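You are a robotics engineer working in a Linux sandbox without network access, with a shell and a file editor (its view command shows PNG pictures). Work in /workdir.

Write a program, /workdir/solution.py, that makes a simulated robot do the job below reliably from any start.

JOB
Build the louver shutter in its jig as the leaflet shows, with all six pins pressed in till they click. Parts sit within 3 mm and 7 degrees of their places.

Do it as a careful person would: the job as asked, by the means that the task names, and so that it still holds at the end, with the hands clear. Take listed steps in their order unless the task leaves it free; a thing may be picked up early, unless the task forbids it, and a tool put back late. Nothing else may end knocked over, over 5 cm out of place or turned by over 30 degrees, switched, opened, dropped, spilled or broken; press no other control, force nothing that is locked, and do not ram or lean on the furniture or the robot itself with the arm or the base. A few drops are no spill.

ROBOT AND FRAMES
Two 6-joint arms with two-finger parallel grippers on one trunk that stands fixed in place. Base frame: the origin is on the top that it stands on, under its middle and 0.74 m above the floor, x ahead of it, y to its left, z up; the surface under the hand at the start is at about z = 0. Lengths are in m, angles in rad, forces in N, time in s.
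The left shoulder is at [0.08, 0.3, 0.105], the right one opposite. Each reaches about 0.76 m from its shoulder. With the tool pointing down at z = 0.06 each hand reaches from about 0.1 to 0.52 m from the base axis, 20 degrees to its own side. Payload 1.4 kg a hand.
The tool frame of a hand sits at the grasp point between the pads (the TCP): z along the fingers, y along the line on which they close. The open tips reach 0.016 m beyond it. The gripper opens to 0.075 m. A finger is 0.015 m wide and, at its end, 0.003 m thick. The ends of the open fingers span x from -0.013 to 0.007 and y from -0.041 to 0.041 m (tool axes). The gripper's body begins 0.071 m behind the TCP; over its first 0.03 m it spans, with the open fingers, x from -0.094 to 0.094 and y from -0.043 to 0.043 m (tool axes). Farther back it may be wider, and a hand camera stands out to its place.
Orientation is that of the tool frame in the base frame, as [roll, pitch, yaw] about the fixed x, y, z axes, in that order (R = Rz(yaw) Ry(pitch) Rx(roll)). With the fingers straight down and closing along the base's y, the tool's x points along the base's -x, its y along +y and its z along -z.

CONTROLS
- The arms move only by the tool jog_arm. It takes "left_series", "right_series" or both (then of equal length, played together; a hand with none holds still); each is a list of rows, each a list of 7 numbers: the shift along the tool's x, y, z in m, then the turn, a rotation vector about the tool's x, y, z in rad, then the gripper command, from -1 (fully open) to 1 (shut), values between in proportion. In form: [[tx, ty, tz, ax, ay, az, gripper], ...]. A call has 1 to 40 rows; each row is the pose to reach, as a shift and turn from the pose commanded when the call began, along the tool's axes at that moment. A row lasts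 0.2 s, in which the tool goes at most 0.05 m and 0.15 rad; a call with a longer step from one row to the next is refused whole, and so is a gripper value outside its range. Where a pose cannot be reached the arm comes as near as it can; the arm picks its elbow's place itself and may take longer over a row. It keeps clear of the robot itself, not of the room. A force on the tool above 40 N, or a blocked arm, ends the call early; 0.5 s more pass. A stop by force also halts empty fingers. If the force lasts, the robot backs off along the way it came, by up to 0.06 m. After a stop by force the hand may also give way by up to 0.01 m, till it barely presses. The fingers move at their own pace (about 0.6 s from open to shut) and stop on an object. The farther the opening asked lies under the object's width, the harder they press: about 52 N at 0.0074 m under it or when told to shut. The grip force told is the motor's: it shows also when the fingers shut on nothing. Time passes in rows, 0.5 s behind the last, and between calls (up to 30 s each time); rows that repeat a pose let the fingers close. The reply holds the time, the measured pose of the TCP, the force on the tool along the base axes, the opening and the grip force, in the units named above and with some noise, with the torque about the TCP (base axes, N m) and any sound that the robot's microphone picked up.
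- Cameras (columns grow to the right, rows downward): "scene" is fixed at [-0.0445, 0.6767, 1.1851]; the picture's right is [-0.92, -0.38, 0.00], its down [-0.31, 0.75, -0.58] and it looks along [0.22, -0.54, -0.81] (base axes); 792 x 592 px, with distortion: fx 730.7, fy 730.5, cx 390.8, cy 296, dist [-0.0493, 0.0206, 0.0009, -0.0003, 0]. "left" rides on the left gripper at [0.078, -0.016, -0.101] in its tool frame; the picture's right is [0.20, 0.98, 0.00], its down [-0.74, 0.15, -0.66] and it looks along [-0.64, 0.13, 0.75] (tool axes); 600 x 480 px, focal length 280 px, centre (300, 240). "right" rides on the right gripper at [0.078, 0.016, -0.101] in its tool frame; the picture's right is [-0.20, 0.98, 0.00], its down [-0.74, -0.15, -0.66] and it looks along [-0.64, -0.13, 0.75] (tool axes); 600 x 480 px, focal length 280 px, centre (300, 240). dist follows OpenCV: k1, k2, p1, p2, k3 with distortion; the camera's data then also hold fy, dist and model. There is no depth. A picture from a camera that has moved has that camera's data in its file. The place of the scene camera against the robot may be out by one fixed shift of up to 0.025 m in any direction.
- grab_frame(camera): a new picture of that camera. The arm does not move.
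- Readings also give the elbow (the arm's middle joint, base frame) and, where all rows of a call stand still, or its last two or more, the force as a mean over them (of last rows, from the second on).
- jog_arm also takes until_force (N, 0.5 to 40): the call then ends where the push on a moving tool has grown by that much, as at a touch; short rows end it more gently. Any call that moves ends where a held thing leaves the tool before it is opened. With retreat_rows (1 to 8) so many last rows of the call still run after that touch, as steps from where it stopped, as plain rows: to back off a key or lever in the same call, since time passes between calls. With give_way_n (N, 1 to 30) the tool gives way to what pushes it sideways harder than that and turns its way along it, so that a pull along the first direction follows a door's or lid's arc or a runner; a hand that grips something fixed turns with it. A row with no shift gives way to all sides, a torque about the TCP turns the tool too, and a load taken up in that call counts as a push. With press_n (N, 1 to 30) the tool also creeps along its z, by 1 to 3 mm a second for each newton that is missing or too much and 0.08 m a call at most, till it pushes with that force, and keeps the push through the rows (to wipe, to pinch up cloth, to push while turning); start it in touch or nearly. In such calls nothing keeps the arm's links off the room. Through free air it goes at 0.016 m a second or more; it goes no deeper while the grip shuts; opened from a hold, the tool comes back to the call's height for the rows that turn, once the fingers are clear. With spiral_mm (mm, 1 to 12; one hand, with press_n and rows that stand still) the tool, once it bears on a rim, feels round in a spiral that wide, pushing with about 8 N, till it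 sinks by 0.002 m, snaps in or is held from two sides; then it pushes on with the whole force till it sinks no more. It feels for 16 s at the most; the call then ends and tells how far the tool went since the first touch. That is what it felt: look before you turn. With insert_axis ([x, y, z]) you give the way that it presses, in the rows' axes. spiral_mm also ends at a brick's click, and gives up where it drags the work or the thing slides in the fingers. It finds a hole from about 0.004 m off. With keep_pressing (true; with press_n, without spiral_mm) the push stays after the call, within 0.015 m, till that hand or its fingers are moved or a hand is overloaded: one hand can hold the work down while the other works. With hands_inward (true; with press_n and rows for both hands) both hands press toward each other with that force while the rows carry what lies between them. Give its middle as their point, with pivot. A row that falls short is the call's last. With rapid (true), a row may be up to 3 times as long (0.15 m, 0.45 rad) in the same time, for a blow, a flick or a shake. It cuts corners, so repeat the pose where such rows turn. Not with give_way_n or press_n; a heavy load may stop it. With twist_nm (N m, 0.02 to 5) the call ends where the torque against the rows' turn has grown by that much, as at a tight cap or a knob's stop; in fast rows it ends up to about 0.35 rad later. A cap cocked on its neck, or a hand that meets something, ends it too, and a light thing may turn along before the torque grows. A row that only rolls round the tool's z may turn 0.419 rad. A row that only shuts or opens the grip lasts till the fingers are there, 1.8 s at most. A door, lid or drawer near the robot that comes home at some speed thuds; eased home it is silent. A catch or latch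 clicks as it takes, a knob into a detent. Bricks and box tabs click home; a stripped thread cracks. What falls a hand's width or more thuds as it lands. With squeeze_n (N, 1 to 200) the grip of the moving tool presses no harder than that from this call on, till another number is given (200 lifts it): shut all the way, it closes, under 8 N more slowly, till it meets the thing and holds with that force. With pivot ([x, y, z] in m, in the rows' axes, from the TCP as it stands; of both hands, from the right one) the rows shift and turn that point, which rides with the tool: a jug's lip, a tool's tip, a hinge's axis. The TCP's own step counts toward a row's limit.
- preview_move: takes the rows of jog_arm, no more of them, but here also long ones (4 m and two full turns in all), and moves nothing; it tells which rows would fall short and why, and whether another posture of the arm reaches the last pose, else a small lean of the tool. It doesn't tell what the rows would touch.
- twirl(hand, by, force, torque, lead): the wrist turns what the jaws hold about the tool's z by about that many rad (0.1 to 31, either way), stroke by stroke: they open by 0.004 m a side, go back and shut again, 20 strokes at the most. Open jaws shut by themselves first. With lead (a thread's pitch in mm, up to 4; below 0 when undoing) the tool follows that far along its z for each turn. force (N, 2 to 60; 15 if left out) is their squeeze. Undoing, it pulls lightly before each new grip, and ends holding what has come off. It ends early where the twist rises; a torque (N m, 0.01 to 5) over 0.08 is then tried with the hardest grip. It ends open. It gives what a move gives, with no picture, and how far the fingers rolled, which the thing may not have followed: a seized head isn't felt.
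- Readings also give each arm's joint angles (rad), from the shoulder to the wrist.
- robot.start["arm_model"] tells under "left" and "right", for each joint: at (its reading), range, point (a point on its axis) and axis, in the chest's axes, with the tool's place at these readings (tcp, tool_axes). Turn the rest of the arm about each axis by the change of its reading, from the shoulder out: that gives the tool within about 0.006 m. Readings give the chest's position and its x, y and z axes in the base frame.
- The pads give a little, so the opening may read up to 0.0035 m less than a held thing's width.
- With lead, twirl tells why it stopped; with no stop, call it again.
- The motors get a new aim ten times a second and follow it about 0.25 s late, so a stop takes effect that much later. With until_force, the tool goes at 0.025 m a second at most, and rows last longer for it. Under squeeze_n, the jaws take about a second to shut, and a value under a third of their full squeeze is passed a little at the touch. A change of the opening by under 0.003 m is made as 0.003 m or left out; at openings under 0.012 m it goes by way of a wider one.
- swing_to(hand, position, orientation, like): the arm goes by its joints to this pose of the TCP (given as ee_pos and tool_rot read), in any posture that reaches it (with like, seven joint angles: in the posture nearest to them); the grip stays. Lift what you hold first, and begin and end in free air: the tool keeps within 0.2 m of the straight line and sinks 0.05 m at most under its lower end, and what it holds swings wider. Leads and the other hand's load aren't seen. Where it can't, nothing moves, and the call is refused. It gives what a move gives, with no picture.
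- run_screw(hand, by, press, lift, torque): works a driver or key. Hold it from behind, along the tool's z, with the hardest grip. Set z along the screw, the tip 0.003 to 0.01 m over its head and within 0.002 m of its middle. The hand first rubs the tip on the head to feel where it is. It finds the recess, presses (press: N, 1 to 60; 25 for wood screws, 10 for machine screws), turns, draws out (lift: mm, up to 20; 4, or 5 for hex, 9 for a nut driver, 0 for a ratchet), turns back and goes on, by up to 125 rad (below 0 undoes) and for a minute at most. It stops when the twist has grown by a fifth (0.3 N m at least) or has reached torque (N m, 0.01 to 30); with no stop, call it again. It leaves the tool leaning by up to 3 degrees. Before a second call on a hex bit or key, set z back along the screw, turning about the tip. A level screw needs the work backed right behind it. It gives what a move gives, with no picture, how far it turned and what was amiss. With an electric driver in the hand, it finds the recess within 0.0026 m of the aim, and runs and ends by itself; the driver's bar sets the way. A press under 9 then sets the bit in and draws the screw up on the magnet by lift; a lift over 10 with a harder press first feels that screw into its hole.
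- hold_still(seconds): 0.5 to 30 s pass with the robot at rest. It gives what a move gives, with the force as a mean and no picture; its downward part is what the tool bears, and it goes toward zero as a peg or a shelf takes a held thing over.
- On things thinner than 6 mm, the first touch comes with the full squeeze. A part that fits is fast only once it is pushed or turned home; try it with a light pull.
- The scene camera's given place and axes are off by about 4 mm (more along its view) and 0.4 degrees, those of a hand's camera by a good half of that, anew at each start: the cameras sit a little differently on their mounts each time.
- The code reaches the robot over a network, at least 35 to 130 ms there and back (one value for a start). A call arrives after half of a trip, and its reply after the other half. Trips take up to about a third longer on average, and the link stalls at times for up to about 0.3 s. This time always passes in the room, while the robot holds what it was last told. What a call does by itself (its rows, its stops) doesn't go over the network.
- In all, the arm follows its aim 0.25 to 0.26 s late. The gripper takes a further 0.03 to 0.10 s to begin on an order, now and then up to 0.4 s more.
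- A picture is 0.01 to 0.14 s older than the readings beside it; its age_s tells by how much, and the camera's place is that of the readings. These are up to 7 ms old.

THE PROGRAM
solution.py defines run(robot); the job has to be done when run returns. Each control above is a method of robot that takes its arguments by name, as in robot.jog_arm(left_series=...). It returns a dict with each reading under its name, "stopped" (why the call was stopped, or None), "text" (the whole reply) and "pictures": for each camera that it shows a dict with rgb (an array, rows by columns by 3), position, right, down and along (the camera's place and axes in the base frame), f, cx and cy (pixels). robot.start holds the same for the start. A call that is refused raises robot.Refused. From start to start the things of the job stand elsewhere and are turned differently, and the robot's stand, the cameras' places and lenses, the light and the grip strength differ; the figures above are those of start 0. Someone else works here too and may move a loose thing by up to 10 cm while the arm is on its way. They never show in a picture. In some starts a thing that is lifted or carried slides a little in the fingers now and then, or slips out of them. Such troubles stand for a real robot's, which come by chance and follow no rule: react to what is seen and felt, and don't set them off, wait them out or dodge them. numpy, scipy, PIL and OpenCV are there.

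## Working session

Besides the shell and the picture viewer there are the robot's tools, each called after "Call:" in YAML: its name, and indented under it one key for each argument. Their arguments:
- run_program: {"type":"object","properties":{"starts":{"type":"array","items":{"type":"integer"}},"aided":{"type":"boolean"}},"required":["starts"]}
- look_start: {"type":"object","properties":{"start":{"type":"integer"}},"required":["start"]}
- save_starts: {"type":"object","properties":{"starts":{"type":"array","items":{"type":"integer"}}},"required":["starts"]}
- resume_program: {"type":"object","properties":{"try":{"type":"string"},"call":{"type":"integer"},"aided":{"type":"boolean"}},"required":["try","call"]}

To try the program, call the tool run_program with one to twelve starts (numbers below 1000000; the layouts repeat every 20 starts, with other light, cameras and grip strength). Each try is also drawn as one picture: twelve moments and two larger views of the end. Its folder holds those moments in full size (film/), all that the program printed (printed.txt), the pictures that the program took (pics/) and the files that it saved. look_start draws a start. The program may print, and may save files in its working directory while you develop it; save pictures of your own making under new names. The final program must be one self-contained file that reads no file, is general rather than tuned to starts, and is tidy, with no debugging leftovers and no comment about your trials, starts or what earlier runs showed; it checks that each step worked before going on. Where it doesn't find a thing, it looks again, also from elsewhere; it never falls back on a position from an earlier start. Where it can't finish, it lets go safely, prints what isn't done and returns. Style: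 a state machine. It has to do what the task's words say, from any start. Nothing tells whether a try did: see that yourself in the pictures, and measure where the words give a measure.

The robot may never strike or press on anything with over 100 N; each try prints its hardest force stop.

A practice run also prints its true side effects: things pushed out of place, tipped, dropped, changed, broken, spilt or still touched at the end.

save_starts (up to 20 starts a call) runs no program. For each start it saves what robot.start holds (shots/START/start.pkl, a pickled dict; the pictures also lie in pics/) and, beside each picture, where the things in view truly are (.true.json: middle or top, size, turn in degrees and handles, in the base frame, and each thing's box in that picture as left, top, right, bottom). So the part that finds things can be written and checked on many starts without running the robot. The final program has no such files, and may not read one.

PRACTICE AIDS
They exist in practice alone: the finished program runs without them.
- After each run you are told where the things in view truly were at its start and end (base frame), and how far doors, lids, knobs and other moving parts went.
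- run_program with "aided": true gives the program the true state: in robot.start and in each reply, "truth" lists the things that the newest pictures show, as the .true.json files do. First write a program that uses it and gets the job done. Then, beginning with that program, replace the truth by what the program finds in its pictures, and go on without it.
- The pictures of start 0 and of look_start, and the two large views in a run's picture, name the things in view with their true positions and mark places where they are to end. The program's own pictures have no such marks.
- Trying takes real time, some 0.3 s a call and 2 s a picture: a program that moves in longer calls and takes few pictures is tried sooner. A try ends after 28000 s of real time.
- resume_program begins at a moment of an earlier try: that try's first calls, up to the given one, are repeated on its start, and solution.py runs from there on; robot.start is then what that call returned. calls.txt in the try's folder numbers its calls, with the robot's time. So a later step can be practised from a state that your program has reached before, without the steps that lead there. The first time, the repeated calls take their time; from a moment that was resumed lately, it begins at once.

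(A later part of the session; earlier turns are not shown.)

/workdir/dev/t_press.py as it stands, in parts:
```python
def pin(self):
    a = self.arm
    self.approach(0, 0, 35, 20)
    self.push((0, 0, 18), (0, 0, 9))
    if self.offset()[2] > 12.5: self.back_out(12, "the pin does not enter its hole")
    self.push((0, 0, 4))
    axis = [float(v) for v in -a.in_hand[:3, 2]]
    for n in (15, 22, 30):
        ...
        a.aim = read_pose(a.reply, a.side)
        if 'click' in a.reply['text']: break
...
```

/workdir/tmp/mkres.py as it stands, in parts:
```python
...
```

```bash
cd /workdir && cat dev/rec.py dev/resume.py dev/t_pins.py dev/t_press.py build.sh tmp/mkres.py tmp/ed.py tmp/fake.py tmp/dev.py tmp/v.py tmp/pz.py; ls runs tmp | head -120
```

```text
# ---- development recorder
import pickle, time, sys, traceback
np.set_printoptions(precision=2, suppress=True, linewidth=200)
LOG, VIEWS, SAVES, OUT = [], [], {}, open('log.txt', 'w')
def md(g): return np.asarray(g) * np.r_[[1e3] * 3, [1 / DEG] * 3]
def fm(v, p=1): return '[' + ' '.join('%.*f' % (p, x) for x in v) + ']'
def note(*a): print(REC.n, *a, file=OUT, flush=True)
class Rec:
    def __init__(self, robot):
        self.r, self.start, self.n, self.Refused, self.t = robot, robot.start, 0, robot.Refused, 0
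    def __getattr__(self, name):
        def call(**kw):
            self.n += 1
            out = getattr(self.r, name)(**kw)
            if name != 'grab_frame':
                self.t = out['t']
                LOG.append(('call', self.n, name, kw, {k: v for k, v in out.items() if k != 'pictures'}))
                extra = [l for l in out['text'].split('\n') if l and not l.startswith(('t:', 'left_', 'right_', 'chest', 'left joints', 'right joints'))]
                if extra: note('   TEXT', extra)
            elif out.get('truth'):
                LOG.append(('pic', self.n, kw['camera'], out.get('truth')))
            return out
        return call
def callers(): return '<'.join(f.name for f in traceback.extract_stack()[::-1] if not f.name.startswith('w_') and f.name not in ('callers', 'look', 'snap', 'look_at_frame'))[:28].split('<run')[0]
def record(arm, view):
    VIEWS[-1].update(camera=view.camera.copy(), tool=arm.tool, opening=arm.opening, mount=arm.mount, scene=[(b.kind, b.pose.copy(), b.fixed) for b in arm.scene], hands=[b.shape.boxes[0, :, 1] for b in arm.scene if b.kind == 'hand'])
def patch():
    global refine, locate_body, locate_camera
    snap, orient, creep, refine0, lb, lc = Arm.snap, Arm.orient, Arm.creep, refine, locate_body, locate_camera
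    last = {}
    def w_snap(arm):
        view = snap(arm); VIEWS.append(dict(tag=callers(), n=REC.n, h=arm.side, f=view.focal)); record(arm, view); return view
    def w_lb(*a, **k): last['m'] = lb(*a, **k); return last['m']
    def w_lc(*a, **k): last['m'] = lc(*a, **k); return last['m']
    def w_orient(arm, view, *a):
        old = arm.tool; ok = orient(arm, view, *a); record(arm, view); m = last['m']
        note('  ', arm.side[0], VIEWS[-1]['tag'], 'orient', 'ok' if ok else 'FAILED', m.count, '%.2f' % m.share, fm(md(gap(old, arm.tool)))); return ok
    def w_refine(arm, view, body, *a, **k):
        old = body.pose; ok = refine0(arm, view, body, *a, **k); record(arm, view); m = last['m']; g = gap(old, m.motion @ old)
        if body is arm.held or body.kind == 'pin' and body.pose[2, 3] > 0.08: R = arm.tool[:3, :3]; g = np.r_[g[:3] @ R, g[3:] @ R]
        if body.kind != 'frame' or not ok: note('     ', body.kind, 'held' if body is arm.held else 'at ' + fm(body.pose[:3, 3] / MM), 'ok' if ok else 'FAILED', m.count, '%.2f' % m.share, fm(md(g)))
        return ok
    def w_creep(arm, *goals, **k):
        ok = creep(arm, *goals, **k); note('  ', arm.side[0], callers(), 'miss', fm(md(gap(goals[-1], arm.tool))), 'F', fm(arm.reply[arm.side + '_wrist_force']), arm.opening); return ok
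    Arm.snap, Arm.orient, Arm.creep, refine, locate_body, locate_camera = w_snap, w_orient, w_creep, w_refine, w_lb, w_lc
def freeze(b, state):
    ix = lambda x: None if x is None else b.scene.index(x)
    return dict(state=state, scene=[(x.kind, {k: v for k, v in vars(x).items() if k != 'shape'}) for x in b.scene],
                arms=[dict(aim=a.aim, mount=a.mount, bias=a.bias.copy(), asked=a.asked, opening=a.opening, in_hand=a.in_hand, held=ix(a.held), grip=a.grip and vars(a.grip),
                           model={k: copy(v) for k, v in vars(a.model).items() if k != 'chain'}) for a in b.arms],
                jobs=[dict(vars(j), part=ix(j.part) if j.part in b.scene else None) for j in b.jobs], job=b.jobs.index(b.job) if b.job else None)
def thaw(b, s):
    shapes = dict(pin=PIN, jig=b.scene[0].shape, frame=b.frame.shape, leaflet=LEAFLET, wall=WALL, rail=RAIL, slat=SLAT, strip=STRIP, hand=hand_shape(75))
    b.scene[:] = [Body(k, shapes[k]) for k, _ in s['scene']]
    for x, (_, v) in zip(b.scene, s['scene']): vars(x).update(v)
    b.frame = b.scene[1]
    for a, v, hand in zip(b.arms, s['arms'], [x for x in b.scene if x.kind == 'hand']):
        vars(a.model).update(v['model']); vars(a).update({k: x for k, x in v.items() if k not in ('model', 'held', 'grip')}); a.hand = hand
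        a.held = None if v['held'] is None else b.scene[v['held']]
        if v['grip']: a.grip = Grip(*[None] * 6); vars(a.grip).update(v['grip'])
        a.carry()
    b.jobs = [Job(j['kind'], j['seat'], j['name']) for j in s['jobs']]
    for j, v in zip(b.jobs, s['jobs']): vars(j).update(v, part=None if v['part'] is None else b.scene[v['part']])
    b.job = None if s['job'] is None else b.jobs[s['job']]
RESUME = None
def tweak(b): pass
def run(robot):
    global REC
    REC = Rec(robot); patch()
    if RESUME: REC.start = RESUME['start']; REC.n = RESUME['n']
    b = Builder(REC); tweak(b)
    def wrap(name, f):
        def w_state():
            note('%s t=%.0f cpu=%.0f' % (name.upper(), REC.t, time.process_time()), b.job.name if b.job else '', b.trouble if name == 'recover' else '')
            if name in ('choose', 'route', 'search', 'press', 'inspect'): SAVES[REC.n] = freeze(b, name)
            if name == 'fetch': note('  plan', b.plan[1].side, b.plan[2].spot, '%.2f' % b.plan[2].cost, fm(b.plan[0].pose[:3, 3] / MM), fm(b.plan[2].on(b.plan[0].pose)[:3, 2], 2))
            if name == 'hand_over': note('  plan', b.plan[0].spot, '%.2f' % b.plan[0].cost, fm(b.plan[1][:3, 3] / MM), fm(b.plan[0].on(b.plan[1])[:3, 2], 2))
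            nxt = f()
            if name == 'check' and b.job.part: note('  OFF', b.job.name, fm(md(gap(np.eye(4), inverse(b.seat) @ b.job.part.pose))))
            return nxt
        return w_state
    for name in STATES:
        if hasattr(b, name): setattr(b, name, wrap(name, getattr(b, name)))
    try:
        if RESUME: thaw(b, RESUME['save']); tweak(b)
        b.run(getattr(b, RESUME['save']['state'] if RESUME else 'find_jig'))
    except Exception:
        note(traceback.format_exc()); raise
    finally:
        pickle.dump((LOG, VIEWS, SAVES, REC.start), open('log.pkl', 'wb'))
STATES = 'find_jig calibrate choose search fetch route hand_over fit check recover finish press mend inspect put_down give_up'.split()
import base64, zlib
RESUME = pickle.loads(zlib.decompress(base64.b64decode('eJzs3QmcjWX/OH57GylpoyRtKslaltxHWihLSCUl61gmDGOsIUv2SWIsyVZS0Worle6jRfUoQlq1SAuVIilp0X8Ml/bF8/o+v9/v+X/f71evmTlz7nPu63Otn+ue22lgvgmN2ubK0T+rdGbuLll1UzLzdW/VMyVr9+P83TNaZaRkZeZPT+uR8717m5QuKVnNs5/Km9qxfc4x+a7v2KVtVocDM/O369g7pW3WiMx8XdO6Zx98VJcenbv2KduiTVp6StnOPTpldGyVnt6qT1ZmwRbpKW3SunTPSO/RJiNrfPbb5hyZlXlAl7Z7DhmfVTfX0KwLcrfOGp7VOKt03dx189XNNyyrw2GZ+dtm9OmasvtFedpVyRo5Ys/zeTNzn5fVoEGDS3/KlvOlbq6MrNYjLxi4J7atiVz/yP/8cVnZxcgs0K5jRkZ21YzMLn5aj9YZWbXDAT2GZUffLr1V55z67nBwh5M7HDKiQ8EOhTsU2V0DHYr+Ov7jsiN6bUPJ+d/8tCXRo9FDA79u1yHRptmXc9+o3yeaN7VVk1wTT0nceubDu3+ffPX9Pcddc/bap76qd2t0aKH1LUaOrpc8odnJLx1ybJ+46/cXP/BUo1vjB3btrq8tiVMKdr26aZ2y0T+JqMOJIzuU+lUQB3RKadWuU0rG3jDO6nDIyL8O4756TTf1feSzfRX5U473Eoc3rbrwhZ4rE7897W8Lsvf4ZHj82/f798LI16tVp057Yzjnb2P4s7L92Tn/p4/7kxjSW3UMMST+NoYDri1a8dS7bz1v73vuq8+T1u0ckLrk2UQ416+Py5XrhqIP1n6/79o/KevWxL2VV1RvsPqOv4nlT2Po3qlV6Et1/sPtsOpPYzj92lue/rr01H8vhg51/tPF3124a29Z899a/BOGftZocYlX/1uLv7v7F33w9f/W4kcHvz6ra423/luLv8eq5J8d9/948fcO3f/W4u8duv+txd87dP9bi7936P5nir8750/v2HXv2nvb3wYxIFnl+OL3XJCYn7Ft2/c/bUn+eMSRq9+be11izHlPH1RlyKLklibH1dudXjb7vPchV0+/IPFjjfU31apbKznm0AL3br2+ZqLltkNue/P8WolJze657+L7r0s0u+61n7LfJ/FgjxJNe2y6+x8GMeI3bXDbPy3++C3XXjPz1laJKdVGzn8wu/iND3/vi+H9ByUvuuet2/rfvigx+ssvf/guuzgvj7yq17qRrRI1ru31/d0FaiSebXlY4TWHNk1uHXbOQVNfqZ6c/crkB/MNGJSsVmhCwwXZx39b5Yi8n+z4N4ufma9Dq+w91Z4Y5v5tDCdmVUo5LvlBov+Cc4bff/vKxIRz8h2f/uPGxGXVb1wZfXxrIqt78dTDT/ooke+VqbfXuf2j5JBJubvVyvtqstuJN8//4qj5yZXT3ilUusW6xD3dRmy+vMnHiSdT25x5RpsNyaO3b/nqrnxL/81hMPefFv+L0/u2yLP602T7Y1f3Wvve+sSPW6fe/dm2pxLvN2i/eNHOicmenZos/Wzx+kSLq0Z9MvPszxKvvXrofc+0np/suXX0IweUX598oWnHb+475tnklY+e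m15r1ajE4Frj2s+7bUuy0DOfvTR1xlP/5jDI27Vjl70t8MTfhrB20+Zp0eKVie6J3GuavPluosGCRqtz7/g0ufDFEe/2zZqZOOTjU89ZNfaj5KjtbzdbO+vjxE0LXtr8TPUXE0dOTrZ8tM6C5I39viiw65qPE+sWv7Rhzcj1iUl3FSpa8d73Eqvm3px70bgn/3kIdXOq/ol/Wu5L1jV4vX+7ycme8x99I664OXlorhuq5K/0bnJ4ySEPpiyYnsz87o4qH313Z7JZsZmr763xbqJv7yITO561Obn6neOqnPL5uuQP64bOOfjbLYkW79/QZdOtnZKPTst/aq4BdydXdV494IQTs/5j5Z749fZqbaO0ZPONhx509mObEwMWb6vxYuW3E70/PfPBj2Y9lah5ZUbVTm3GJ4+7+OFS0yq/nTzq3PY33fvo5sTC+KZ3e5z3XjL3DfVX9N61JTGx5uMDqpyRkfzXgS/nef+E8Ykvm/6Y0urT/v+xctduN/eBt+ZcnZhWdvJh465el8wquKN73S82J86tsSrvvR/OS5RNvahq1pnXJd+cU+3U+l9sTm68vc8lw7KPu+ezjdvHbHk7+eYbJ723M3t2GfTeyNnRZQ2TNz58Z6JMwdbJx58as/CkPDfuR1dPrOv8SPZ/m/ar+EWPzsp1yLpGiesbnHnRxRmfJT+5qv51WV3XJx+f/kD1s569M1njwTWb833bPXHMFVOeubXr+kTJO2+sXib7uGjLkqLFBq9L7jihyKsfZRe/WoGJvTo8enXyi1E3pm/q1D1x42Pn3/TE+fuzV0z8VHi3Q/er+JXGvjVqZNmMxJVPf1+76R1bkkVuufqoWm2fSZ7wwaLT2h2+IvHg/QedvuPhsYnu3z42vVa7ZxKd+rxz04UztySPbXjW9oUpbyUzT6m1+eXsXnPKhENenjCnTaL/w8tfv/qCWxM/bit745Ufjt+f4n90xW5NsoufkpmvVXrn7ruvqe2+mpa3VcfOWX8VxMVT0qcOXvhhYkp6vje+vHZF4sRPRj9234UbE9MPyftsn1tfSZzdevTQdrU+TKyod0tizlkfJ8v+WDC5tPBryZondmx3Uu/JiVuuKv3oeeXXJT484r3Dr373o8QBB65t2e6nDclXKj31wZTHkv8oiMz8ndN6dMn4y3J2K/XhKUcXXJ64pET9OU9O35gclf+5zp0mfJg8OKP0E7nKL0oceXPRAVlNtiQuvfqqq27t/0yiS/OH3tpQ+6nEhL6HP/rGR2OSXe/vOLvzV9ckHz59wvPnHvhR8sxLR9YoWGJT4p4binacuuOxP0l+flPOfK07tur+B8UsMDSnkOUqFjlswufNL0iMv6Pam427tkgemOvHSg+/clTinfVb3ujZ8KJEu7uS/SvO6Jz4eN6UKsPSWyb3BN+q+/UpbbPq5so8IK1rSpeOXdpn1U6Mnv3B5TtWvpl5QMcuLXIW77+qm6/O7VX+24rNE3U/f776/NFbEndfu6n/g/2XJUe0GJaY1rJl4odXu437IXucVO21bN3MGc2T91y9fUbVNtXjEN3jc1+6q/JHFZNvlRlW7v7s1216dP3URaO3JId+c9zg+L5x/6wN83VI6ZQdxRGZ+dqHfO8vR8+ZDW4794Iic8OFokTLc+sf0LHN4CUFug4YM/qyPOcdfdygzNFDtiQOHjW9XtU+c5eM7H7IgGLVnkuOHr64/dGlLk6Ex6EYe49PNjisUbXmHf9poVv1atXnD+o2754GPebPTrKn4Xp1bJvRIbuxxixu9NnQEotT8+fOlat2YvL4jCWpA77LzNcmrXt2ny6UWaB7m1adWqVnjc/qcOyvLzN3OP73F5kvOPCsCU/cnz/l0UTWsOyjMvN175qWkZ0/pGR3gh67R0rblE77Lqb/TccIsf42+kt271dqr/5Np//FcY0Xlxj62bw/3RHs/WHgP6rj3N3+YsTU+PTzzLyVvkpsSk2tk/vRZLJh46Vx32J5ay49cdH81w5+ItG1wMNlB1ycu+bW7x7u9sELO3MqvkO+379fiT3vt7XGrmaf1nl1bHJD1ldPrdg5Jfnx60WqT+zQKvHKlntWNJnWNDG22nHHXjBpbLJBgY8GFlzbPXlNRpcVI6rUT7YrV79xgdo/RZfszHfi9AGJZIFLTygxrnHV5LI3611TecVVyTx15ow65Y3Dk1lflm+948KrE8fPLr621wcdEvc2PLXCrZsOSB7S618777glM/n27I+mX7h+SuKIgyqcd/cJPy9B33Q+5orrzpqQ+G77y+1XFOubeG/8gO4nFpqVKFu0zw1XD70/0fTREls3ftz9H+7dfpZTwwe3SevZKr1jqy5tUv6gqkvULZHTHWqVPC5XrklnbrhuQJf50Q+PF17Z8qr50Zev35x/+X3d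45WP3P/qFcMGxhMrVH7x4+8y4u7Jqx7afNirUdvpDfJ+UvHieNh9535Zd86l8brEye9NGNgiHvDoqFuOnnFFXGDEhGW33XR13LPiqddmNKgWtXgoq8D8RWujoi8cvjprzpS4aWLLZbdMGRld+HXzF44+fXy09NIeVxfrdmn0+PnPTLhhV6t9U1D76fl61X73rqj88xPSdxS/Ny63tOxl6XMGR+c3HFJj25CJ0bHVx/xQ9LmZf/PXhN8LcV7YNGtW3UaPRCNebLhj4Mz68b1fVdxyx/tDojUF1wz+vsu50agvi7Qt8cNr0X3Vx1/eYMcR8cwCE2t3faZetLlW2+tuaNs42h6lpT2yvF3c9usi13/at2lU/IFHx6+acl587T1p1We89lq0/Mb1yy47u080usanFzz0QJN4xcZdRQ6q3y6avuuix4u/OiYeU3v4q6PLpe8rf8Env+2daDg03tz5oPVDOt4bN5v8YLsjn5sRZzzb5dQHL54X99seLdkxYkL8V7H9kdCeIc6THjg5913XPxRNP63AhDlNR8VLh21tUn7uhLhE4boPbj+xeXxTg9Oeq3Rqu6j12vMbPnlZo+j+eUMWdJ1wU9Qk9xWZ3SZfHh3W/oCD107uHS88aWW09Nua8dmdRjyf98ga8RH1Tl6z4KZ5UZUdDa+97tYFUd3lVeaUnP5sXGlwRq/L7mgT9V1S59T48cv2xTujwMaWNRfdH5cY33/Y/ANXRZOPKnDbRZWXx83a/pR74invRV06vV5xbdXkfrdv6LehPUOcZ9x31Ja1lR6I6kx4u/ftA8dF31Wfe9G7598aH3bc4iOeH350tPWTRS8cUaBF9Mbmy3JXyJWILr2j8cLjqlwWTVw078q0+/tEzy779OIxPRvEa4eXy2ydkRU/PPqHMl8MnhKXPGrT4G8KT45OubHhqw/07hEXXzJ26KMXzY5/uO7rCYXfa7Wv/FlPHRSdWbtd9M3Xh3dflOuZuOGUQsUXdbo/fifZ7LXU096IXyty7Vt1vl2w3+0bxmfot6E9Q5xzG5W7vX7PxVGNtZ+u2vzI1GjD4AKF6xzTLFqTa21GxpgO8SUFO9784KQro/O2lj+j4qfdojp5Ozz//NvjotRpT5w3elrTqFKBvCWbbLspKn1D3ue7vLIwbvLI5xcf/P3UeFiZ/vfcePfoOFftrbNTLx0fdT25QJtHJk3aV/6Bx+cfNHXAnHhgo/MP7XfwsmhAtcx8x69/KCq1qfT7kxtvjCf2KNTwzFlP7ne8YR4K4zP029CeIc4r+u2sdv3k76JDP6vx2sNHXh9Pr3RFvrXTW8ar+s27ZWnzlHjyEQvir2b2iE5YXq3Xm5u6RS9M/GHmuqGNohtyVSg8qc/OqNmci6oeN/ne+KW1N53Q6ZhB0Xkzpl762OVZcY9Gz9bbfHJ6tPieq9+9Zum9+8p/ydyLev2wZnhUtcql5yy7/ZHouCs2rD1h2dCo+x3979g6cW38cb1x6y6/9Nb9jjfMt2EeCuMz9NvQniHOC3cu/r71qrZRo6rFHyq4okz87pgPa5buWS8a+NPa8VOi86IRLzzZ+cYODaK+79zSul+XYtGK9kPOu/C0RtHnqxcddFnXUdGwbRft/ObK1nGpwRfM3jKwb1y2fttzZ+dpHKXWTVs0/ohu+/rzqfcOvbv19olxpW3jrzr8odbRzPRlQ8+cekdU9roO5102aGb89Pyhr/c8ccx+j9+wroT5NsxDYXyGfhvaM8Q54tBppQ5q3yp6bt4Zj4zYcFr01eSSH7fu1Sq+v8S2unPvOC9etWHK+h8yhkaLX0k9Kt5QI6o87+4RX0/sGtWasXzBDR2aRysP3D4seXK9ePrsRWe+/kC3+NNvShc4pVjmz/Pz582uKb40ES+/Zvy4I8/sFx+14l/PXp0cGd9//oiFWatnRmveGTIu1xvt9rt9w/oZ1pUw34Z5KIzP0G9De4Y4Hx6d1vquvjdE3z7f6Js+nzSLvp796mcXpjeNBmwpFVcaeUx8bOd5ByxKrRx/9dWclm2O7hhlPVUt36snpsebXtr50uxzxsWPrlr45vM1KsZ3vl/360YPpeyLd1bPsl2HrOgflynxwj1Tpj0cJb/5ZMvQ92dF+QaNqJF/0ONRwcPvqXvugQv3u31DnhDWz7CuhPk2zENhfIZ+G9ozxFm459nl6xefHm1aV7HzNzdeFa8b99RNp5VsFE1+893iD6VeEveqdeqcVyYPje9+tfWy1PO6xr0PP7XaFS1vjnfNPKDQzpsnRqVTnzhuflbGvvbq0HrR25vzZES7ij7eteh390YNb+vffmOlKdGq7bmbd37j/rhVs4K133pg5n63b8iHQp4Q1s+wroT5NsxDYXyGfhvaM8Q5c2eebdHU6VGBGclJl7UpG303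8PIfF1dvHb/cd9vM5d/Ois8a2+iqFx4bGo/4V42WbQuPiFsec37meY2Hxc9+88KKzs377yv/uFuXrPpyx9hoW7kO7X8oNT8a2KTgzccv7x5tzXtWu0t7rI93td7y5Zjqi/Y73pD3hXwo5Alh/QzrSphvwzwUxmfot6E9Q5xnvvt57ys7rYqaDJ5/9wHTy8Qru1Z8bOx7LePWRYtUzshVL2505lFvjtl6bnTdgqdubNqiVfRRsWZpWxuu2tc/jyv4SaGqGypEk25fe+SbKZ2jnYVyTVuVt0/UtHjFZcnHxsY3FO9UPn3xFfvdn0N+G/K+kA+FPCGsn2FdCfNtmIfC+Az9NrRniHPawFrHpfbYGb3dqNzIHm0HxdXq1BtVpWNqvK3EM4vOqTU0e5265O7t13WPeox6v0Ghp9vva6/P03qW6nzvLXGny6bM+67OuLhTo3Wba1UZF9V76LkyaSOfju9cP7b3c1Nv2e94Qx4f8tuQ94V8KOQJYf0M60qYb8M8FMZn6LehPUOcQ/pd+Xnliu9FKfcMqDpu5+L42JuPuLHhlQvizc2ub1DljcZR4w2XfvbOrXP2lT9fgVvOmXbLB3G+vK1Pr37c3Kjpw4UvPOrm5+Op9V8tsOyZTdHFL4/d1WX04v2ON+xXQh4f8tuQ94V8KOQJYf0M60qYb8M8FMZn6LehPUOciy+4rl/zIz6N4qJvDxg649W40IjUhisXzoyHVDn6sNfH3LyvfZ+ZHn9XsPqyKLVt6TsHvLszrp+nzm09am2OMu6rcNP9N74dDZi98YTNZz683/GGfVnYr4Q8PuS3Ie8L+VDIE8L6GdaVMN+GeSiMz9BvQ3uGOIdP7F4z2XNDNHNd8eNXzmgS3fVRkVWnd71jX/n7F7/7pDPGPBXFJwxK1iuwMb7yxws/G33Jh1Gl1i2fn3D6qviYR+6bW3T9lP2ON+w/w74s7FdCHh/y25D3hXwo5Alh/QzrSphvwzwUxmfot6E9Q5wT35sxOaPJ/KjrpcXmxSf32te+d5W/+ftpp82KBzSYcMQXfZ6LpnZ7q0XlJk9ES3ONendKkdlxtTInHfnYj3fvd7xhnx32n2FfFvYrIY8P+W3I+0I+FPKEsH6GdSXMt2EeCuMz9NvQniHO4z7qEl375Cv7yj/x8juytg+dGQ/7fueMHQc+HY9dtW5I7Q+mRN9NqfZ12pLnooY9Pphao9D+t+//a8664LjPNpxTbb+v6/xT4bpJuJ4Q9tlh/xn2ZWG/EvL4kN+GvC/kQyFPCOtnWFfCfBvmoTA+Q78N7RnKVX3etAM/a/dV9Ok9lx/UJPdr8Qu5RpQ9/OYXojcO2rV6RofXo3svn9aifKnb9rt9w/WhcN0kXE8I++yw/wz7srBfCXl8yG9D3hfyoZAnhPUzrCthvg3zUBifod+GcoU4VxQ77amD85RKvLjrhi+u2VksWfO8Apmtl90fbT9gyOavTrxzv+MN18HC9aFw3SRcTwj77LD/DPuysF8JeXzIb0PeF/KhkCeE9TOsK2G+DfNQGJ+hXKE9Q5x3dztqy/h7KiXeOm5q8eFZH8W9288bPqrazv2ON1zvC9fBwvWhcN0kXE8I++yw/wz7srBfCXl8yG9D3hfyoZAnhPUzrCthvg3zUChX6LehPUOcxTYv+unuonUSS48qMLPJ6E/2O38O1zXD9b5wHSxcHwrXTcL1hLDPDvvPsC8L+5WQx4f8NuR9IR8KeUJYP8O68tv5NozP0G9De4Y4Hz63R75BR3b+j81r/6/aUHpByWPKvfZfvy7tr6XTesZLS08W9/8S1TLLbRjTZ7a4/5cIce/+e2KPHrv/eL/lr/6wXL/36ZXyl/osedsDaxq+fMH6xJTTmmdNvPSZxI7F15a6MnVV4qDNj92S78n3EvelFDlpQeZniWtKfb69V6Enk23GjV1/4BNvJV9Y1e7WjT8+n+zVqXCzMrkmJi8e+/W2DZ22JMcuXDyp1vp/eI/dN39Vwl4NCx85fMa/kueuH3/DoKkbk4e9kFp0wMwPk+/864YOVzy/MDFwccc6Zzfbkjh5+d3l5zZ5JvnN6rkZU1cvTS7pWan/UxvHJm55cuW1uz6umiz++ND7jyz0UXL9zKILVh27KTHq674fHHnr4//ofpEOP/75H75vu+TdhxZ0KZE8df60TRNrXZEc9+KNdZL9myfavXZe4ZWLLk+2uzjj+7XdTkwuODJ3jwEvNMp5v9R8OTcYZN5/YPlTP+mz93aDm+efdeiV+Y5NLZD96K8q5LKdl77XZHnf5GcXHf9e60b1k+uuTK2/5qctiQbHd/ngmiUjEm065+01f2On5JDyB5y6Lfv39SYXee3jW+olcn07518jj62QuO7Mc4567qctycFtD+ySta5TcsaOeo9MXtE3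uXXj7KXnLR/2j5ostVB2IRukHpo7558H/qN/SLTkN++TLHb2OycXGDT0b/9B129/H96vTsMfjun++uB/1ICpR/1hpYa7Q/7kpTk3KaQen9M6PbcWuHnx48/vbavQciWyH6WW3P3lpOwvFxw45bbd5izJueMjtXT27zLzd+/Qqsv1WT1Sz9hTWall/qZ9/6weZnetcfDrs377Lxt+Pq7k7pu/D370f+Rej9SKf1jI0Ocn5nngnZPuX5/M9/6agde1Xpa8//ltN6b03ZVY1emgs1tf/lWicPnhF/RuuDORK+OVZ4aedXPi7272OK/Y8DLF8g9LZh51wLn3Lb0x+drWMUdV75GSrPTJewPazLg8+VGXZf2qrhmRrPnqA52qXNI3OX1i6Wtf3lIvObb4Dad+Xq5s4sMeBWY9N6dRcuABCz4/ctrhyXa77ruz2cU1k4ubFSxV4pKjk99+sTPj8jrlEmu+iXv3O+v6RO70j94vXqtz4piS17yWOGh2onH9Ye1S24xJNh+Ua+UVq8bsq9J7B66Z+OzXIxJNH77o8LEbM5M/PnDol2cMjRNP71xy4IYtixIlfpiU1X9ev3/rZo/Umn9Yxb+6yePd4xt+uHnqqmjh+DG1yjV8Kh6cKDowf9cr4rS8jToe+ETfqFiNep/t7H1R/OHB6V/Ouu/DuORpD59U9ZHXaowfNv+DtfPrRnnGzzknrXzDeP2yOrmmjmgTXd9owJfrxreKe8zc+cTJO6vH930867GSp30YXdn1ikMqXjU5fiBz4azTv+0RVXvy7A/PeXRo9N38NwpUa3F1/PwB/Su0/Wjgvk3RlPUTlpSrfHu0+KHRw0qNzIjObfLq2ZPn3xXny6yS9d1NU+Pjl1+edkPvm/Z7ExXifOatObd8225BlPrZkMtGL60ZNTv2/pPWHtE5Su44451Ln7wuPvnMU0q98P2rUY3bLz9u0fC68ZFdK3/T/9La8eyKX799xnMXxRU+yH1XyXOvjBM3DOqy4/oorvn5SWXS3j0nujP3tT1Gz3013tj9ye1Nn0iPt7+V97rxl6bFxe48dtTT/VpG3+56oevkTf2i6ZPbFoib1NuXPJR6sGrzVYfcFG3K91yR88dOi5oWLFn2g8ED43ePP73al30nRV0+PeGYky9J3+9kI7RniPOJ0655YN6a2dHMu6rfnJI6NfpiW+3cM665LR7Y4Oo7ZqQfHP1wdZRecWH56P1qd12a+KR5tPruo9Y/cE3/6PtZLZffck/7aPiylgPfLdgkGn/GoR3uq1w//qLJDW06FmkVFb21Xa5Bkx+OVu/o1XDT5eOiNh0XVNt12oJ41729qqz/fmh0Z7v4oGNbNd5X/t6jvvn06Bn3xC8U+v7ttDJPR7PyTjri4gefj66evfWdu/q9EZUeOy7rmOmz9jve0G9De4Y4i9+7YfVR794dtWv56l0nz7k9/u7G7/LFBUfFZSad807Hma3jtx+qftfgqypHeS6+ftbDb7eM7uyxpcKzrdKjcaWX3nt05XpxuytKvJH7iFPic2d3aTb08DFRp635Pq3c+vbopocGLd1Rdko88YF/HZH6yui4SIWOPW57ZGLUc8gtb029LtrXPw8r23/tE+eMii64oHuhWxoti877Ol+RnvfdEA/7esFDHw1YGzW7ZvPgOVNn7Hd/DuMz9NvQniHOU/vc0O/jgoui4Xdv35HocWs8+t5XSs1Z1TCae1Or5LpGraPNU8bmerzYZfG2tFcvy10qNV5a+ITuP2y9Lhows9zKMhUbx1kdinc89JhOUXq9YZ8Nu/SRuMQh5ba8XbxTtLVW70q5ew2K73p8UvV3nmwTbUssePmp74b+XP6Plz/1eoG80Z0nd33xmEGzoqrdy156Wbs5Ue83z1i5cPXL8Q+Dn9/+r58e3O/2DfNQGJ+h34b2DHHWSX4+956q30X3lpnz4Rvtz4me+WbUaZN/6Bz/NOClqy58uU3Ue9r4Lx49vF+cOvytFS82ujZe+WOPC3cWuS56qOMFpXqn74yPOf6QyTd2nRBtrV+z0sprborG/NTpqftf7BidM/Do00uP6BZ1+L7ZD1fdOHVf+ePphTcWmdknWtnskp2lHnk4brnu9iNOfzMlKrZsdLlrVj8TPd38rc2Lqu9/fw7zbZiHwvgM/Ta0Z4jzvh1f3HdD7nZRmRZZi5vfdUxc5+J8wy665+So0/0NjnmzcSLqUu7puz+u3iiqVH9Y/W3XFIhOmjkh71mzomjMaduf+a7d8KjDzSuW9KjXI8r/VJ3TGi5Pj79oeGXtjxddFR+ayN/+vSI/j9/SvVavvn3srXHfcm3PfaLYXXE09cEqla+YHTU9r2unsX3GRcX7TSj1Uune+92fw7oS5tswD4XxGfptaM8Q5+vrx1U5rEnbqNhN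fRZe36hcfOeKyUNP7JUSn78mrV+VJhXjgi9vaP5dsaHRaX0uH/lgySPjA1qUfKTJpIpxavujz7i+X69ocJ/iDxT6alB85/PDv/++7fXRwMsH3v5G05//qHZkn9OPaHtby7jgmcd1mnfVTVH/moNHHdp4SNTv5FkNdzw+Ks4/rXLtOYUy9jvesH6GdSXMt2EeCuMz9NvQniHOZx/rP65Pr75RmVrfvnHS+S2jTafVvzZlSOuoyaohD39Vu2Q0qu+inZsLVYu7joyLN7iiZXT4XT9WG330sPjq67786fqO18ZTa1VZUXRlq/jk0qvfPbXUVfvaN3XiN7ePmtMlbtbg1U+WVrs7+nDF9wfV6jY/+iHt6vVrBj8bFSzwVuE+E+ftd38OeUJYP8O6EubbMA+F8Rn6bWjPEOeSytsWXZ//zmjIgIWLRt/XIn7+lstq1dzSJGpZvuu2yhurRYe+s/yAegd1ijYcsvO1hqdkxvW+2/T4UTd0iO7419Yp67KmxQNbXHDlpLN/vunh0wO+7bejbs/o1Wpb1j/d+rbo2+WVJxx47S3xp6OmXtb4k6VRr1oLByw89c79bt+QD4U8IayfYV0J822Yh8L4DP02tGeI89uLavWcXfCOqMzdkw9NjUtF1586t9GBy5tFi/u9/Xj1EuPjbd3v7fNV35vj3gd8W/ba1hPjYqMeL3f7GW2iYvV+3FygXpN97fVxVPm+YnNvi1YVymp437sLo3lf3dpzy9mz4/u/2nZzk95zop733HZ79cOf2u94Q94X8qGQJ4T1M6wrYb4N81AYn6HfhvYMcT5QveglD3deFW08IVeTLbXyRounZd7cfOfJ0fZNP76a8WG7+OBbBx9Vemq3qGn+FVsPmtYsHjiy1TdT6q3aV/4Cq9sc9m3PhtH5Cxc1K3R1Rtxk1wGTzv86Pb75+Ordj7uib9TuyocvOm5K2/3uzyG/DXlfyIdCnhDWz7CuhPk2zENhfIZ+G9ozxHlpYlLrf3XaGVUYdEXP41oOjquvbHF9hSHD4sFlJh1+6AVDojLXfjux3DFXRzUant7pug3X7ou35FW9XtzwaeNow+afGr+5fHT0dmriyhrPzYg/vKhwvq3nPxLXH9Is5eZB/fc73pDHh/w25H0hHwp5Qlg/w7oS5tswD4XxGfptaM8QZ/vou7wtj30nmlfi+na3nXBPPHVb8ZYPNns0/u6YeTU/eeemeMGx7Rb0L/Nz+a+/6JxvH3nlg3jXtHJ9Cu6aG89tUOCtJde+Hb14x+NVZi1/Mxpxff0qD1eZsd/xhv1KyONDfhvyvn350N48IayfYV0J822Yh8L4DP02tGeIM3FNepUvZ62PSgzr1qF5m6fi3kcWOeOThk3iaxssuTBf4177yv/ifTd0PjLt6ajMmrV55325I/7w7W4nLTpje9Rm5ks7t521LH7544cmn/bDPfs9fsO+LOxXQh4f8tuQ94V8KOQJYf0M60qYb8M8FMZn6LehPUOciYMabEnfsToq8e2dp6/tOy4udmy3mgOXD9wXb56PipZcMi8ZHXVFiXIvP7Q6bj0kMb/glNfjh0cfmvXWopXxkLeOWLzszWf2u33D/jPsy8J+JeTxIb8NeV/Ih0KeENbPsK6E+TbMQ2F8hn4b2jPE+eiTcypcUv++6PTV6+4ddW6/feW/6ITrrim0ZkS0Nm+7Z45MWRItOXdl1uddhkaPxd3mvbB9YXxq/rQWxUru/00eYZ8d9p9hXxb2KyGPD/ltyPtCPhTyhLB+hnUlzLdhHgrjM/Tb0J4hzmZPbozm11uzr/yHvflGwUn9h0VlR322bMfsh+KxL+R/ZfLXmXHjTqf0nPjD7dG4MTVnb5ux4L/+Yvt/+iaPcN0kXE8I++yw/wz7srBfCXl8yG9D3hfyoZAnhPUzrCthvg3zUBifod+G9gzlOv6EZ6rd/9T2aNfCiVe+eP5rcdN1N1Y4+9234wpvv9Jt6D1r4m0ZjzQZu2r/841wfShcNwnXE8I+O+w/w74s7FdCHh/y25D3hXwo5Alh/QzrSphvwzwUxmfot6FcIc4Lrhjx3FkvHp/Y8GTGrmnjjkh+Wjc+4u07tkdnDO/54Zpj9/8m2nAdLFwfCtdNwvWEsM8O+8+wLwv7lZDHh/w25H0hHwp5Qlg/w7oS5tswD4XxGcoV2jPE2XZrys0rrjorMfe8r3YdcWrexLlnzM+YU+KH/R6/4XpfuA4Wrg+F6ybhekLYZ4f9Z9iXhf1KyONDfhvyvpAPhTwhrJ9hXQnzbZiHQrlCvw3tGeLse8XKqXk2JBKntt20Kf4419/86eD3wnXNcL0vXAcL14fCdZNwPSHss8P+M+zLwn4l5PEhvw15X8iHQp4Q1s+wrvx2vg3jM/Tb0J4hzgN2vVc4o5KbPP63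+N96s8P/1rj/t9/s8H+7HP+n/fomj5TMfKlprcMnhez+dKvMfN1TWv31x3D82cd7Fs/5q/yivY9///Gef21rYlfKjg9b3fHPPt8qM1+X3R9wm3lAzieLlSyflZmva6v0jKy6hTPztU3rkpI1IjN/9jMp3bPq5uqxN7TUm//mz+d/E9iffm7p/2RgqVm7//K/N6wKWakTsx/WPSx1Uva3EamTdz8I8Tzxt/GE9/3tmX7dUD+fP/z0zO4PEnx62Z/eTjFx7UEdSnW6dz/iyd+1Y5fsRsqJpkFOMCP/h4P503tB/kPBVPhPBvN3LfOnN2r8m8FU/MNgUjLzZk8OWXXz9Mj5nJH0nA/P3d0107p2TWmb1SAzX0ZK74yspk/nyZUro1rJcmXLHdwppV1Gi5SUFl3TulcreU25shWrVq1UJvuZClXPOXf39/IVK5/bfM9RGWlpnVqkp2W/8JqzKu5+Yvfz5cplH7bn4d7DeqV37J7Rol1aepuU3UeWK5tzXJXso8qVPedXx2SkpXfrkZJz2nIVcp4vV3Hvt73H7f1onZyinlt5z+/ap7fq3jW8/74QUtM6dsko2apL+04pewIpVy7nvJUqnpNTzDIly5etUKnK7m+VKu/+WvmcnDjLla+w91wpnVqn9cp5afmq5avuqYMqVXZ/r1ipUvnmB6d3bN/ht1VVNae42XVVZU9dlTsnHPeLytpdORX31FX2YTmPwlG/q6s958358utjflNXuwu+52s47DdVteeXv6urPb/+g8qquKeyKv9cWedUzamsClV+W1t7K+KX1VV+bz1U3VtdzQ9u0yGle0bJ7KrqmNExrcue4MrtffPsl5SrXCEc06p3TiGuKf+L58s1L5NTrN2n/s0vwm+bN8/KzP2LD1HPPOQXXXn38lg78eYty/INSstVO7HmxxN/Klvnk9qJp66bXvzAKXlSMgv9qkfnHL70oKJ936/9YNHaiX57bvja95uUzMN+27NzXpFcv+fUtROf5NwKNqV28oOKOVIyD/9dP99Tpqycd7yhdnL6no8f2vdDSmbBX3b5rNqJBXvea+/Jf9GUvwj68N91/j2nydh7msS6jZ1GXzBh0L5X1E58tWPlm0cNP7N2Ysee96+d2Fng5HfOLjazdmLEng9BSsn8xYjY834vjD1rfaHi3WonXjlh1EF53s1dO/Fa/iW5Z3U5O7vYvxwYeyt+0jdnpm58tXZyza5lna/97oHaiaWPDqzUedlrKZmH/np45Bxf86DDWtdf8+Xc2omBu7/P+WHfb7Lr8XcDZU/Vb35ptxW1E//aW/Xhh5TMIr8fN7+u+8RNv/khuz/8ahD9ovIP/91A+kXtF/n9cNpzpg57KjK7+l8/uEbXWa//ovq3747w+421E9/sboU8Bf+o+g/5xRDbW/89vtndh2snXym16qOW54/Mrv98x+w+PLtGfz3Uco4fGE7383kf/6JNdtPlzW7bn4fd7mNz3n7rbw8PP6TsfvrnN/ntcb9++nfHpaRkHti1Y5uMHunZ59rz6Vc5/+uI3T8euK/Af36rZs6nz2cMSRQpmnju7UWrEsd2f73ItvO/3PvxczmV9BevXjJxbOG+53yQ/GrM5RknT/pk3xK8Jxttm9brr0592CePPpR346bkvVctr/DsvA2JPXf6rggf/tYpLbuX/Pmr95zy+UTKsRuaHv3oU8nrp/SaeudJez+BLHe7rNo1B52V01sz87Tpnf2od6ec3pz9qE/2o/Q9zZeZp93uR4PK7HkuX9uO3f8o3Px7zln6wUda3/hmjTnJQ+Nyt51xzIS9Ja6faFXhinJnzKn46/D3fiJZZoH0Vm07tsr+IX+r9iktumd3/MdnxD1fWFg1M296+9a/P1v99bnrN81TN+/wnE9F61H+l//zjX5/9D/fqJXr7EJ/kNAAAAAAAAAAAAAAAAAAAAAAAAAAAAAAAAAAAAAAAAAAAAAAAAAAAAAAAAAAAAAAAAAAAAAAAAAAAAAAAAAAAAAAAAAAAAAAAAAAAAAAAAAAAAAAAAAAAAAAAAAAAAAAAAAAAAAAAAAAAAAAAAAAAAAAAAAAAAAAAAAAAAAAAAAAAAAAAAAAAAAAAAAAAAAAAAAAAAAAAAAAAAAAAAAAAAAAAAAAAAAAAAAAAAAAAAAAAAAAAAAAAAAAAAAAAAAAAAAAAAAAAAAAAAAAAAAAAAAAAAAAAAAAAAAAAAAAAAAAAAAAAAAAAAAAAAAAAAAAAAAAAAAAAAAAAAAAAAAAAAAAAAAAAAAAAAAAAAAAAAAAAAAAAAAAAAAAAAAAAAAAAAAAAAAAAAAAAAAAAAAAAAAAAAAAAAAAAAAAAAAAAAAAAAAAAAAAAAAAAAAAAAAAAAAAAAAAAAAAAAAAAAAAAAAAAAAAAAAAAAAA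AAAAAAAAAAAAAAAAAAAAAAAAAAAAAAAAAAAAAAAAAAAAAAAAAAAAAAAAAAAAAAAAAAAAAAAAAAAAAAAAAAAAAAAAAAAAAAAAAAAAAAAAAAAAAAAAAAAAAAAAAAAAAAAAAAAAAAAAAAAAAAAAAAAAAAAAAAAAAAAAAAAAAAAAAAAAAAAAAAAAAAAAAAAAAAAAAAAAAAAAAAAAAAAAAAAAAAAAAAAAAAAAAAAAAAAAAAAAAAAAAAAAAAAAAAAAAAAAAAAAAAAAAAAAAAAAAAAAAAAAAAAAAAAAAAAAAAAAAAAAAAAAAAAAAAAAAAAAAAAAAAAAAAAAAAAAAAAAAAAAAAAAAAAAAAAAAAAAAAAAAAAAAAAAAAAAAAAAAAAAAAAAAAAAAAAAAAAAAAAAAAAAAAAAAAAAAAAAAAAAAAAAAAAAAAAAAAAAAAAAAAAAAAAAAAAAAAAAAAAAAAAAAAAAAAAAAAAAAAAAAAAAAAAAAAAAAAAAAAAAAAAAAAAAAAAAAAAAAAAAAAAAAAAAAAAAAAAAAAAAAAAAAAAAAAAAAAAAAAAAAAAAAAAAAAAAAAAAAAAAAAAAAAAAAAAAAAAAAAAAAAAAAAAAAAAAAAAAAAAAAAAAAAAAAAAAAAD8/8OE63Pv+SErI6t1j8z86R3bd8jI6p9VOvPArmndO2Z0TOuS1aFwhyJ1cw3N6lB0eFbjrNJ1c9fNm/3guJEXHPPJow/l3Zi5NtHs68feGvXj6uTBHUp16t13RWL3m4X3+vNXT7/u9BcPe3554ovPllY96dItiS6zci/JX+SmPa/O1zat11+duvOV/R98pPXGRK94RrGz33k2uWTi2MJ9z/lo76lbdUrr0v4vXn1Q8d0n/zBxxpwjVl34xtLkrJMe+2H49o3J3a9OzZsnV67aNbv1eynbisw8bXpn1a6ZvjSnlrIf9cl+1GVPnWWfp31Ki+5ZtROLG302tMTixqmHZ7/0d2etvz53/aZ56uYdnpV6TPbzI2vlOrvQ/53WBgAAAAAAAAAAAAAAAAAAAAAAAAAAAAAAAAAAAAAAAAAAAAAAAAAAAAAAAAAAAAAAAAAAAAAAAAAAAAAAAAAAAAAAAAAAAAAAAAAAAAAAAAAAAAAAAAAAAAAAAAAAAAAAAAAAAAAAAAAAAAAAAAAAAAAAAAAAAAAAAAAAAAAAAAAAAAAAAAAAAAAAAAAAAAAAAAAAAAAAAAAAAAAAAAAAAAAAAAAAAAAAAAAAAAAAAAAAAAAAAAAAAAAAAAAAAAAAAAAAAAAAAAAAAAAAAAAAAAAAAAAAAAAAAAAAAAAAAAAAAAAAAAAAAAAAAAAAAAAAAAAAAAAAAAAAAAAAAAAAAAAAAAAAAAAAAAAAAAAAAAAAAAAAAAAAAAAAAAAAAAAAAAAAAAAAAAAAAAAAAAAAAAAAAAAAAAAAAAAAAAAAAAAAAAAAAAAAAAAAAAAAAAAAAAAAAAAAAAAAAAAAAAAAAAAAAAAAAAAAAAAAAAAAAAAAAAAAAAAAAAAAAAAAAAAAAAAAAAAAAAAAAAAAAAAAAAAAAAAAAAAAAAAAAAAAAAAAAAAAAAAAAAAAAAAAAAAAAAAAAAAAAAAAAAAAAAAAAAAAAAAAAAAAAAAAAAAAAAAAAAAAAAAAAAAAAAAAAAAAAAAAAAAAAAAAAAAAAAAAAAAAAAAAAAAAAAAAAAAAAAAAAAAAAAAAAAAAAAAAAAAAAAAAAAAAAAAAAAAAAAAAAAAAAAAAAAAAAAAAAAAAAAAAAAAAAAAAAAAAAAAAAAAAAAAAAAAAAAAAAAAAAAAAAAAAAAAAAAAAAAAAAAAAAAAAAAAAAAAAAAAAAAAAAAAAAAAAAAAAAAAAAAAAAAAAAAAAAAAAAAAAAAAAAAAAAAAAAAAAAAAAAAAAAAAAAAAAAAAAAAAAAAAAAAAAAAAAAAAAAAAAAAAAAAAAAAAAAAAAAAAAAAAAAAAAAAAAAAAAAAAAAAAAAAAAAAAAAAAAAAAAAAAAAAAAAAAAAAAAAAAAAAAAAAAAAAAAAAAAAAAAAAAAAAAAAAAAAAAAAAAAAAAAAAAAAAAAAAAAAAAAAAAAAAAAAAAAAAAAAAAAAAAAAAAAAAAAAAAAAAAAAAAAAAAAAAAA+D9gQmruPT9kZWS17pGZr1NKu4ys/lmlMw/smta9Y0bHtC5ZHQp3KFI319CsDkWHZzXOKl03d9282Q+OG3nBMa2aND5t5si1iUvK/nTij9+sThQZsnT5HRetTOx+r8z86R3bd8j4i1dPrXjnwnO/XZ6s837fog/W3pKo/t5lN0/qMjiZ8+p8bdN6/dWpCwyacMHoThsTtaJNb97/3bOJfq0qXFHujI/2nrpVp7Qu7f/i1Set2zkgdcmHiQO2HlWn4Q9LExuaHv3o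6lybck6dmjdPrly1a3br91K2FZl52vTOql0zfWlOJWU/6pP9qMueKss+T/uUFt2zaiceW1dq1Ucta6Uenv3S3521/vrc9ZvmqZt3eFbqMdnPj6yV6+xC/3caGwAAAAAAAAAAAAAAAAAAAAAAAAAAAAAAAAAAAAAAAAAAAAAAAAAAAAAAAAAAAAAAAAAAAAAAAAAAAAAAAAAAAAAAAAAAAAAAAAAAAAAA4P9rn16DbCzjAICvdZ+iBkWxJvXBdZVphIl5zTC9VC6ZMZNm0OKEHXaxu3Idl1RiUWNdohhDiTE+hBJyzEg0k3LJ3SCjplLZSmiG9Dpnz65L2elL04ff78t5z/N/n+f5/5/3+QMAAAAAAAAAAAAAAAAAAAAAAAAAAAAAAAAAAAAAAAAAAAAAAAAAAAAAAAAAAAAAAAAAAAAAAAAAAAAAAAAAAAAAAAAAAAAAAAAAAAAAAAAAAAAAAAAAAAAAAAAAAAAAAAAAAAAAAAAAAAAAAAAAAAAAAAAAAAAAAAAAAAAAAAAAAAAAAAAAAAAAAAAAAAAAAAAAAAAAAAAAAAAAAAAAAAAAAAAAAAAAAAAAAAAAAAAAAAAAAAAAAAAAAAAAAAAAAAAAAAAAAAAAAAAAAAAAAAAAAAAAAAAAAAAAAAAAAAAAAAAAAAAAAAAAAAAAAAAAAAAAAAAAAAAAAAAAAAAAAAAAAAAAAAAAAAAAAAAAAAAAAAAAAAAAAAAAAAAAAAAAAAAAAAAAAAAAAAAAAAAAAAAAAAAAAAAAAAAAAAAAAAAAAAAAAAAAAAAAAAAAAAAAAAAAAAAAAAAAAAAAAAAAAAAAAAAAAAAAAAAAAAAAAAAAAAAAAAAAAAAAAAAAAAAAAAAAAAAAAAAAAAAAAAAAAAAAAAAAAAAAAAAAAAAAAAAAAAAAAAAAAAAAAAAAAAAAAAAAAAAAAAAAAAAAAAAAAAAAAAAAAAAAAAAAAAAAAAAAAAAAAAAAAAAAAAAAAAAAAAAAAAAAAAAAAAAAAAAAAAAAAAAAAAAAAAAAAAAAAAAAAAAAAAAAAAAAAAAAAAAAAAAAAAAAAAAAAAAAAAAAAAAAAAAAAAAAAAAAAAAAAAAAAAAAAAAAAAAAAAAAAAAAAAAAAAAAAAAAAAAAAAAAAAAAAAAAAAAAAAAAAAAAAAAAAAAAAAAAAAAAAAAAAAAAAAAAAAAAAAAAAAAAAAAAAAAAAAAAAAAAAAAAAAAAAAAAAAAAAAAAAAAAAAAAAAAAAAAAAAAAAAAAAAAAAAAAAAAAAAAAAAAAAAAAAAAAAAAAAAAAAAAAAAAAAAAAAAAAAAAAAAAAAAAAAAAAAAAAAAAAAAAAAAAAAAAAAAAAAAAAAAAAAAAAAPwH5u2tknwoyi8aUFBQWD1r1PD+w3MHxYYVTSxqkt05PS0t+i1Mz8ov6lvUJAxGLZx+KevdGmFw7NzO5QsfyAhTC4XBbxe2tjkxd2kYXGwzL/Oh7pvC4I+K7Z9PX1o3DF5d8Hm7qwfvihVWHpWVMzh2balrq22rtLp53UpXO4UdqzXesSas3yV2bTR+aW6FQdNq1g07po09cGb5S40To6X7pB4So8Gykx+1XdwrLVoht/MbTae/fuMKQcnDze8endz1hfH9E6PbSjYp2y3KckTu0Jz8VJbB2o3PnH254cYw2P9oQhhfUXy4857aq5LLrh/3dbi2zvgo3GrOjkpTcm/KsJzwrlf6PHm++HAUbtpvSf1qi8Lgi2VZZy7G/kyGjz+RN+XQsd+j8D0b8n5YNyQM9vZZt2fCtA+S4RMHvly9e8m0KFynVuUtFZaHwWedB7fNmBgvmZ1IvFcUrpWzYFaPk2HwyYbjnwZ1akVFVsoaMzQvVeMtpxvGi6/PctShvHqXe3YJg+K/+wq3zr6xxtvPLi+cGo2Xvjc21nz/9qzayW9d8icMJjXKfDE64tIJUY1V8oYNHRRLVPlaUqywYv7AEcm7fGR2o/m9Pm4fBvuuNLrassv3YbC09+IOVXc9FSusnp+bO6x/1phY6QnFS9OY0KnFO+PGDAvjY6Jk7i2umkwjNRqci5b6bmXDMD5pRvX0E2n7kkWksoynsiw931hBdkayy7Jzot/E27kFd3frnTE06rKDNYt+btfyui4737P2qmaP9A6DC0dXXF7R7Keoyyrs7v/m9plhML3H0znDF38Tyx6RXOd/3GLZY8tSLO2v+O37K377/vqH8K6xHY5MGvBhFG6efmfXTf2i/lp57u33M2uWdEg01DqYGIXvX7p19K71UX/dcVfjzQ//WNJfx/sOnB6bF4XrJT52tN7KjG8XfdWiZPZzDdZUa9U4Ctd99vR9sRZRf9Wbm78le1JU4dSyCm/tj+D67orn3nRz/1V3lTO7vHDptU69F5+yt/vju1u/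l6xwylunCi5ceTDqrl/PzJ4x8kQYL7nfUYUzkxWmOit7Vur6Hkl0Ub/oWNKGHJu5ZmQYLHrs9NkGnTJj2XPKTiW1UhhMnr954c7TU6Otk7slt548oNu+X1ZdLuuoYHLmqRr1R44uN7OCSMu/ABOdQX4=')))
< truncated lines 95-168 >
...cle(im,tuple(int(x) for x in ((v.size-1-p+.5)*sc-.5)*8),6,(255,0,255),-1,cv2.LINE_AA,3) for b in S if b.kind=='pin' and w.shows(v.project(b.pose[:3,3])) for p in silhouette_of(w,b,[]).pixels]; cv2.putText(im,'%s %s'%(e['tag'],e['n']),(5,18),0,0.6,(0,255,255),2); return im
def md(g): return np.asarray(g) * np.r_[[1e3] * 3, [1 / DEG] * 3]
from dev import *
# v.py run cols scale idx... [k=kinds] [c=x0,y0,x1,y1]
LOG,V=load(sys.argv[1]); a=[x for x in sys.argv[4:] if '=' not in x]; o=dict(x.split('=') for x in sys.argv[4:] if '=' in x); sc=float(sys.argv[3])
if not a: print([(e['tag'],e['n']) for e in V.values()]); sys.exit()
ims=[overlay(V[int(i)],sc,o['k'].split(',') if 'k' in o else None) if o.get('k')!='none' else draw(mkview(V[int(i)])[0],[],sc) for i in a]
if 'c' in o:
    x0,y0,x1,y1=(int(int(x)*sc) for x in o['c'].split(',')); ims=[im[y0:y1,x0:x1].copy() for im in ims]
    for im,i in zip(ims,a): cv2.putText(im,'%s %s'%(V[int(i)]['tag'],V[int(i)]['n']),(5,18),0,0.6,(0,255,255),2)
tile(ims,int(sys.argv[2]),'a.png')
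from dev import *
# pz.py run n... : zoom on the pin nearest to the tool, raw and with outline
LOG,V=load(sys.argv[1]); top=[];bot=[]
for n in sys.argv[2:]:
    e=V[int(n)]; v,S=mkview(e); v.hidden[:]=False; pins=[b for b in S if b.kind=='pin']; p=min(pins,key=lambda b:np.linalg.norm(b.pose[:3,3]-e['tool'][:3,3]))
    S.append(Body('hand',hand_shape(round(e['opening']/MM)),e['tool'])); line=silhouette_of(v,p,[b for b in S if b is not p]); st,off=edge_peaks(v,line,1)
    u=v.project(p.pose[:3,3]).astype(int); v.rgb=np.clip(255*(v.rgb/255)**0.7,0,255)
    for L,ms in ((top,[]),(bot,[Match(line=line,weight=st.max(1))])):
        im=draw(v,ms,4)[::-1,::-1]; im=np.pad(im,((160,160),(160,160),(0,0))); im=im[u[1]*4:u[1]*4+320,u[0]*4+20:u[0]*4+300][::-1,::-1].copy(); cv2.putText(im,n,(5,18),0,0.6,(0,255,255),2); L.append(im)
tile(top+bot,len(top),'a.png')
runs:
002_start1
003_start2
004_start2
005_start2
006_start10
006_start13
006_start7
007_start10
008_start10
008_start3
009_start0
009_start10
010_start6
011_start6
012_start0
012_start6
013_start1
013_start6
014_start0
014_start1
015_start0
015_start10
015_start3
015_start6
016_start1
016_start2
017_start6

tmp:
a.png
an.py
b.png
ba.pkl
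cams.pkl
dev.py
ed.py
fake.py
g1.py
g2.py
g3.py
h1.py
h2.py
h3.py
h4.py
h5.py
jig0.py
k1.py
k2.py
k3.py
k4.py
k5.py
kin.py
log.pkl
log.txt
m.py
mkres.py
mont.py
mont0.png
mont12.png
mont18.png
mont6.png
p1.py
pz.py
q1.py
q2.py
r1.py
s1.py
s2.py
s3.py
s4.py
self.pkl
src_ctx3
t1.py
t10.py
t2.py
t3.py
t4.py
t5.py
t6.py
t7.py
t8.py
t9.py
v.py
views.pkl
w1.py
z.py
```

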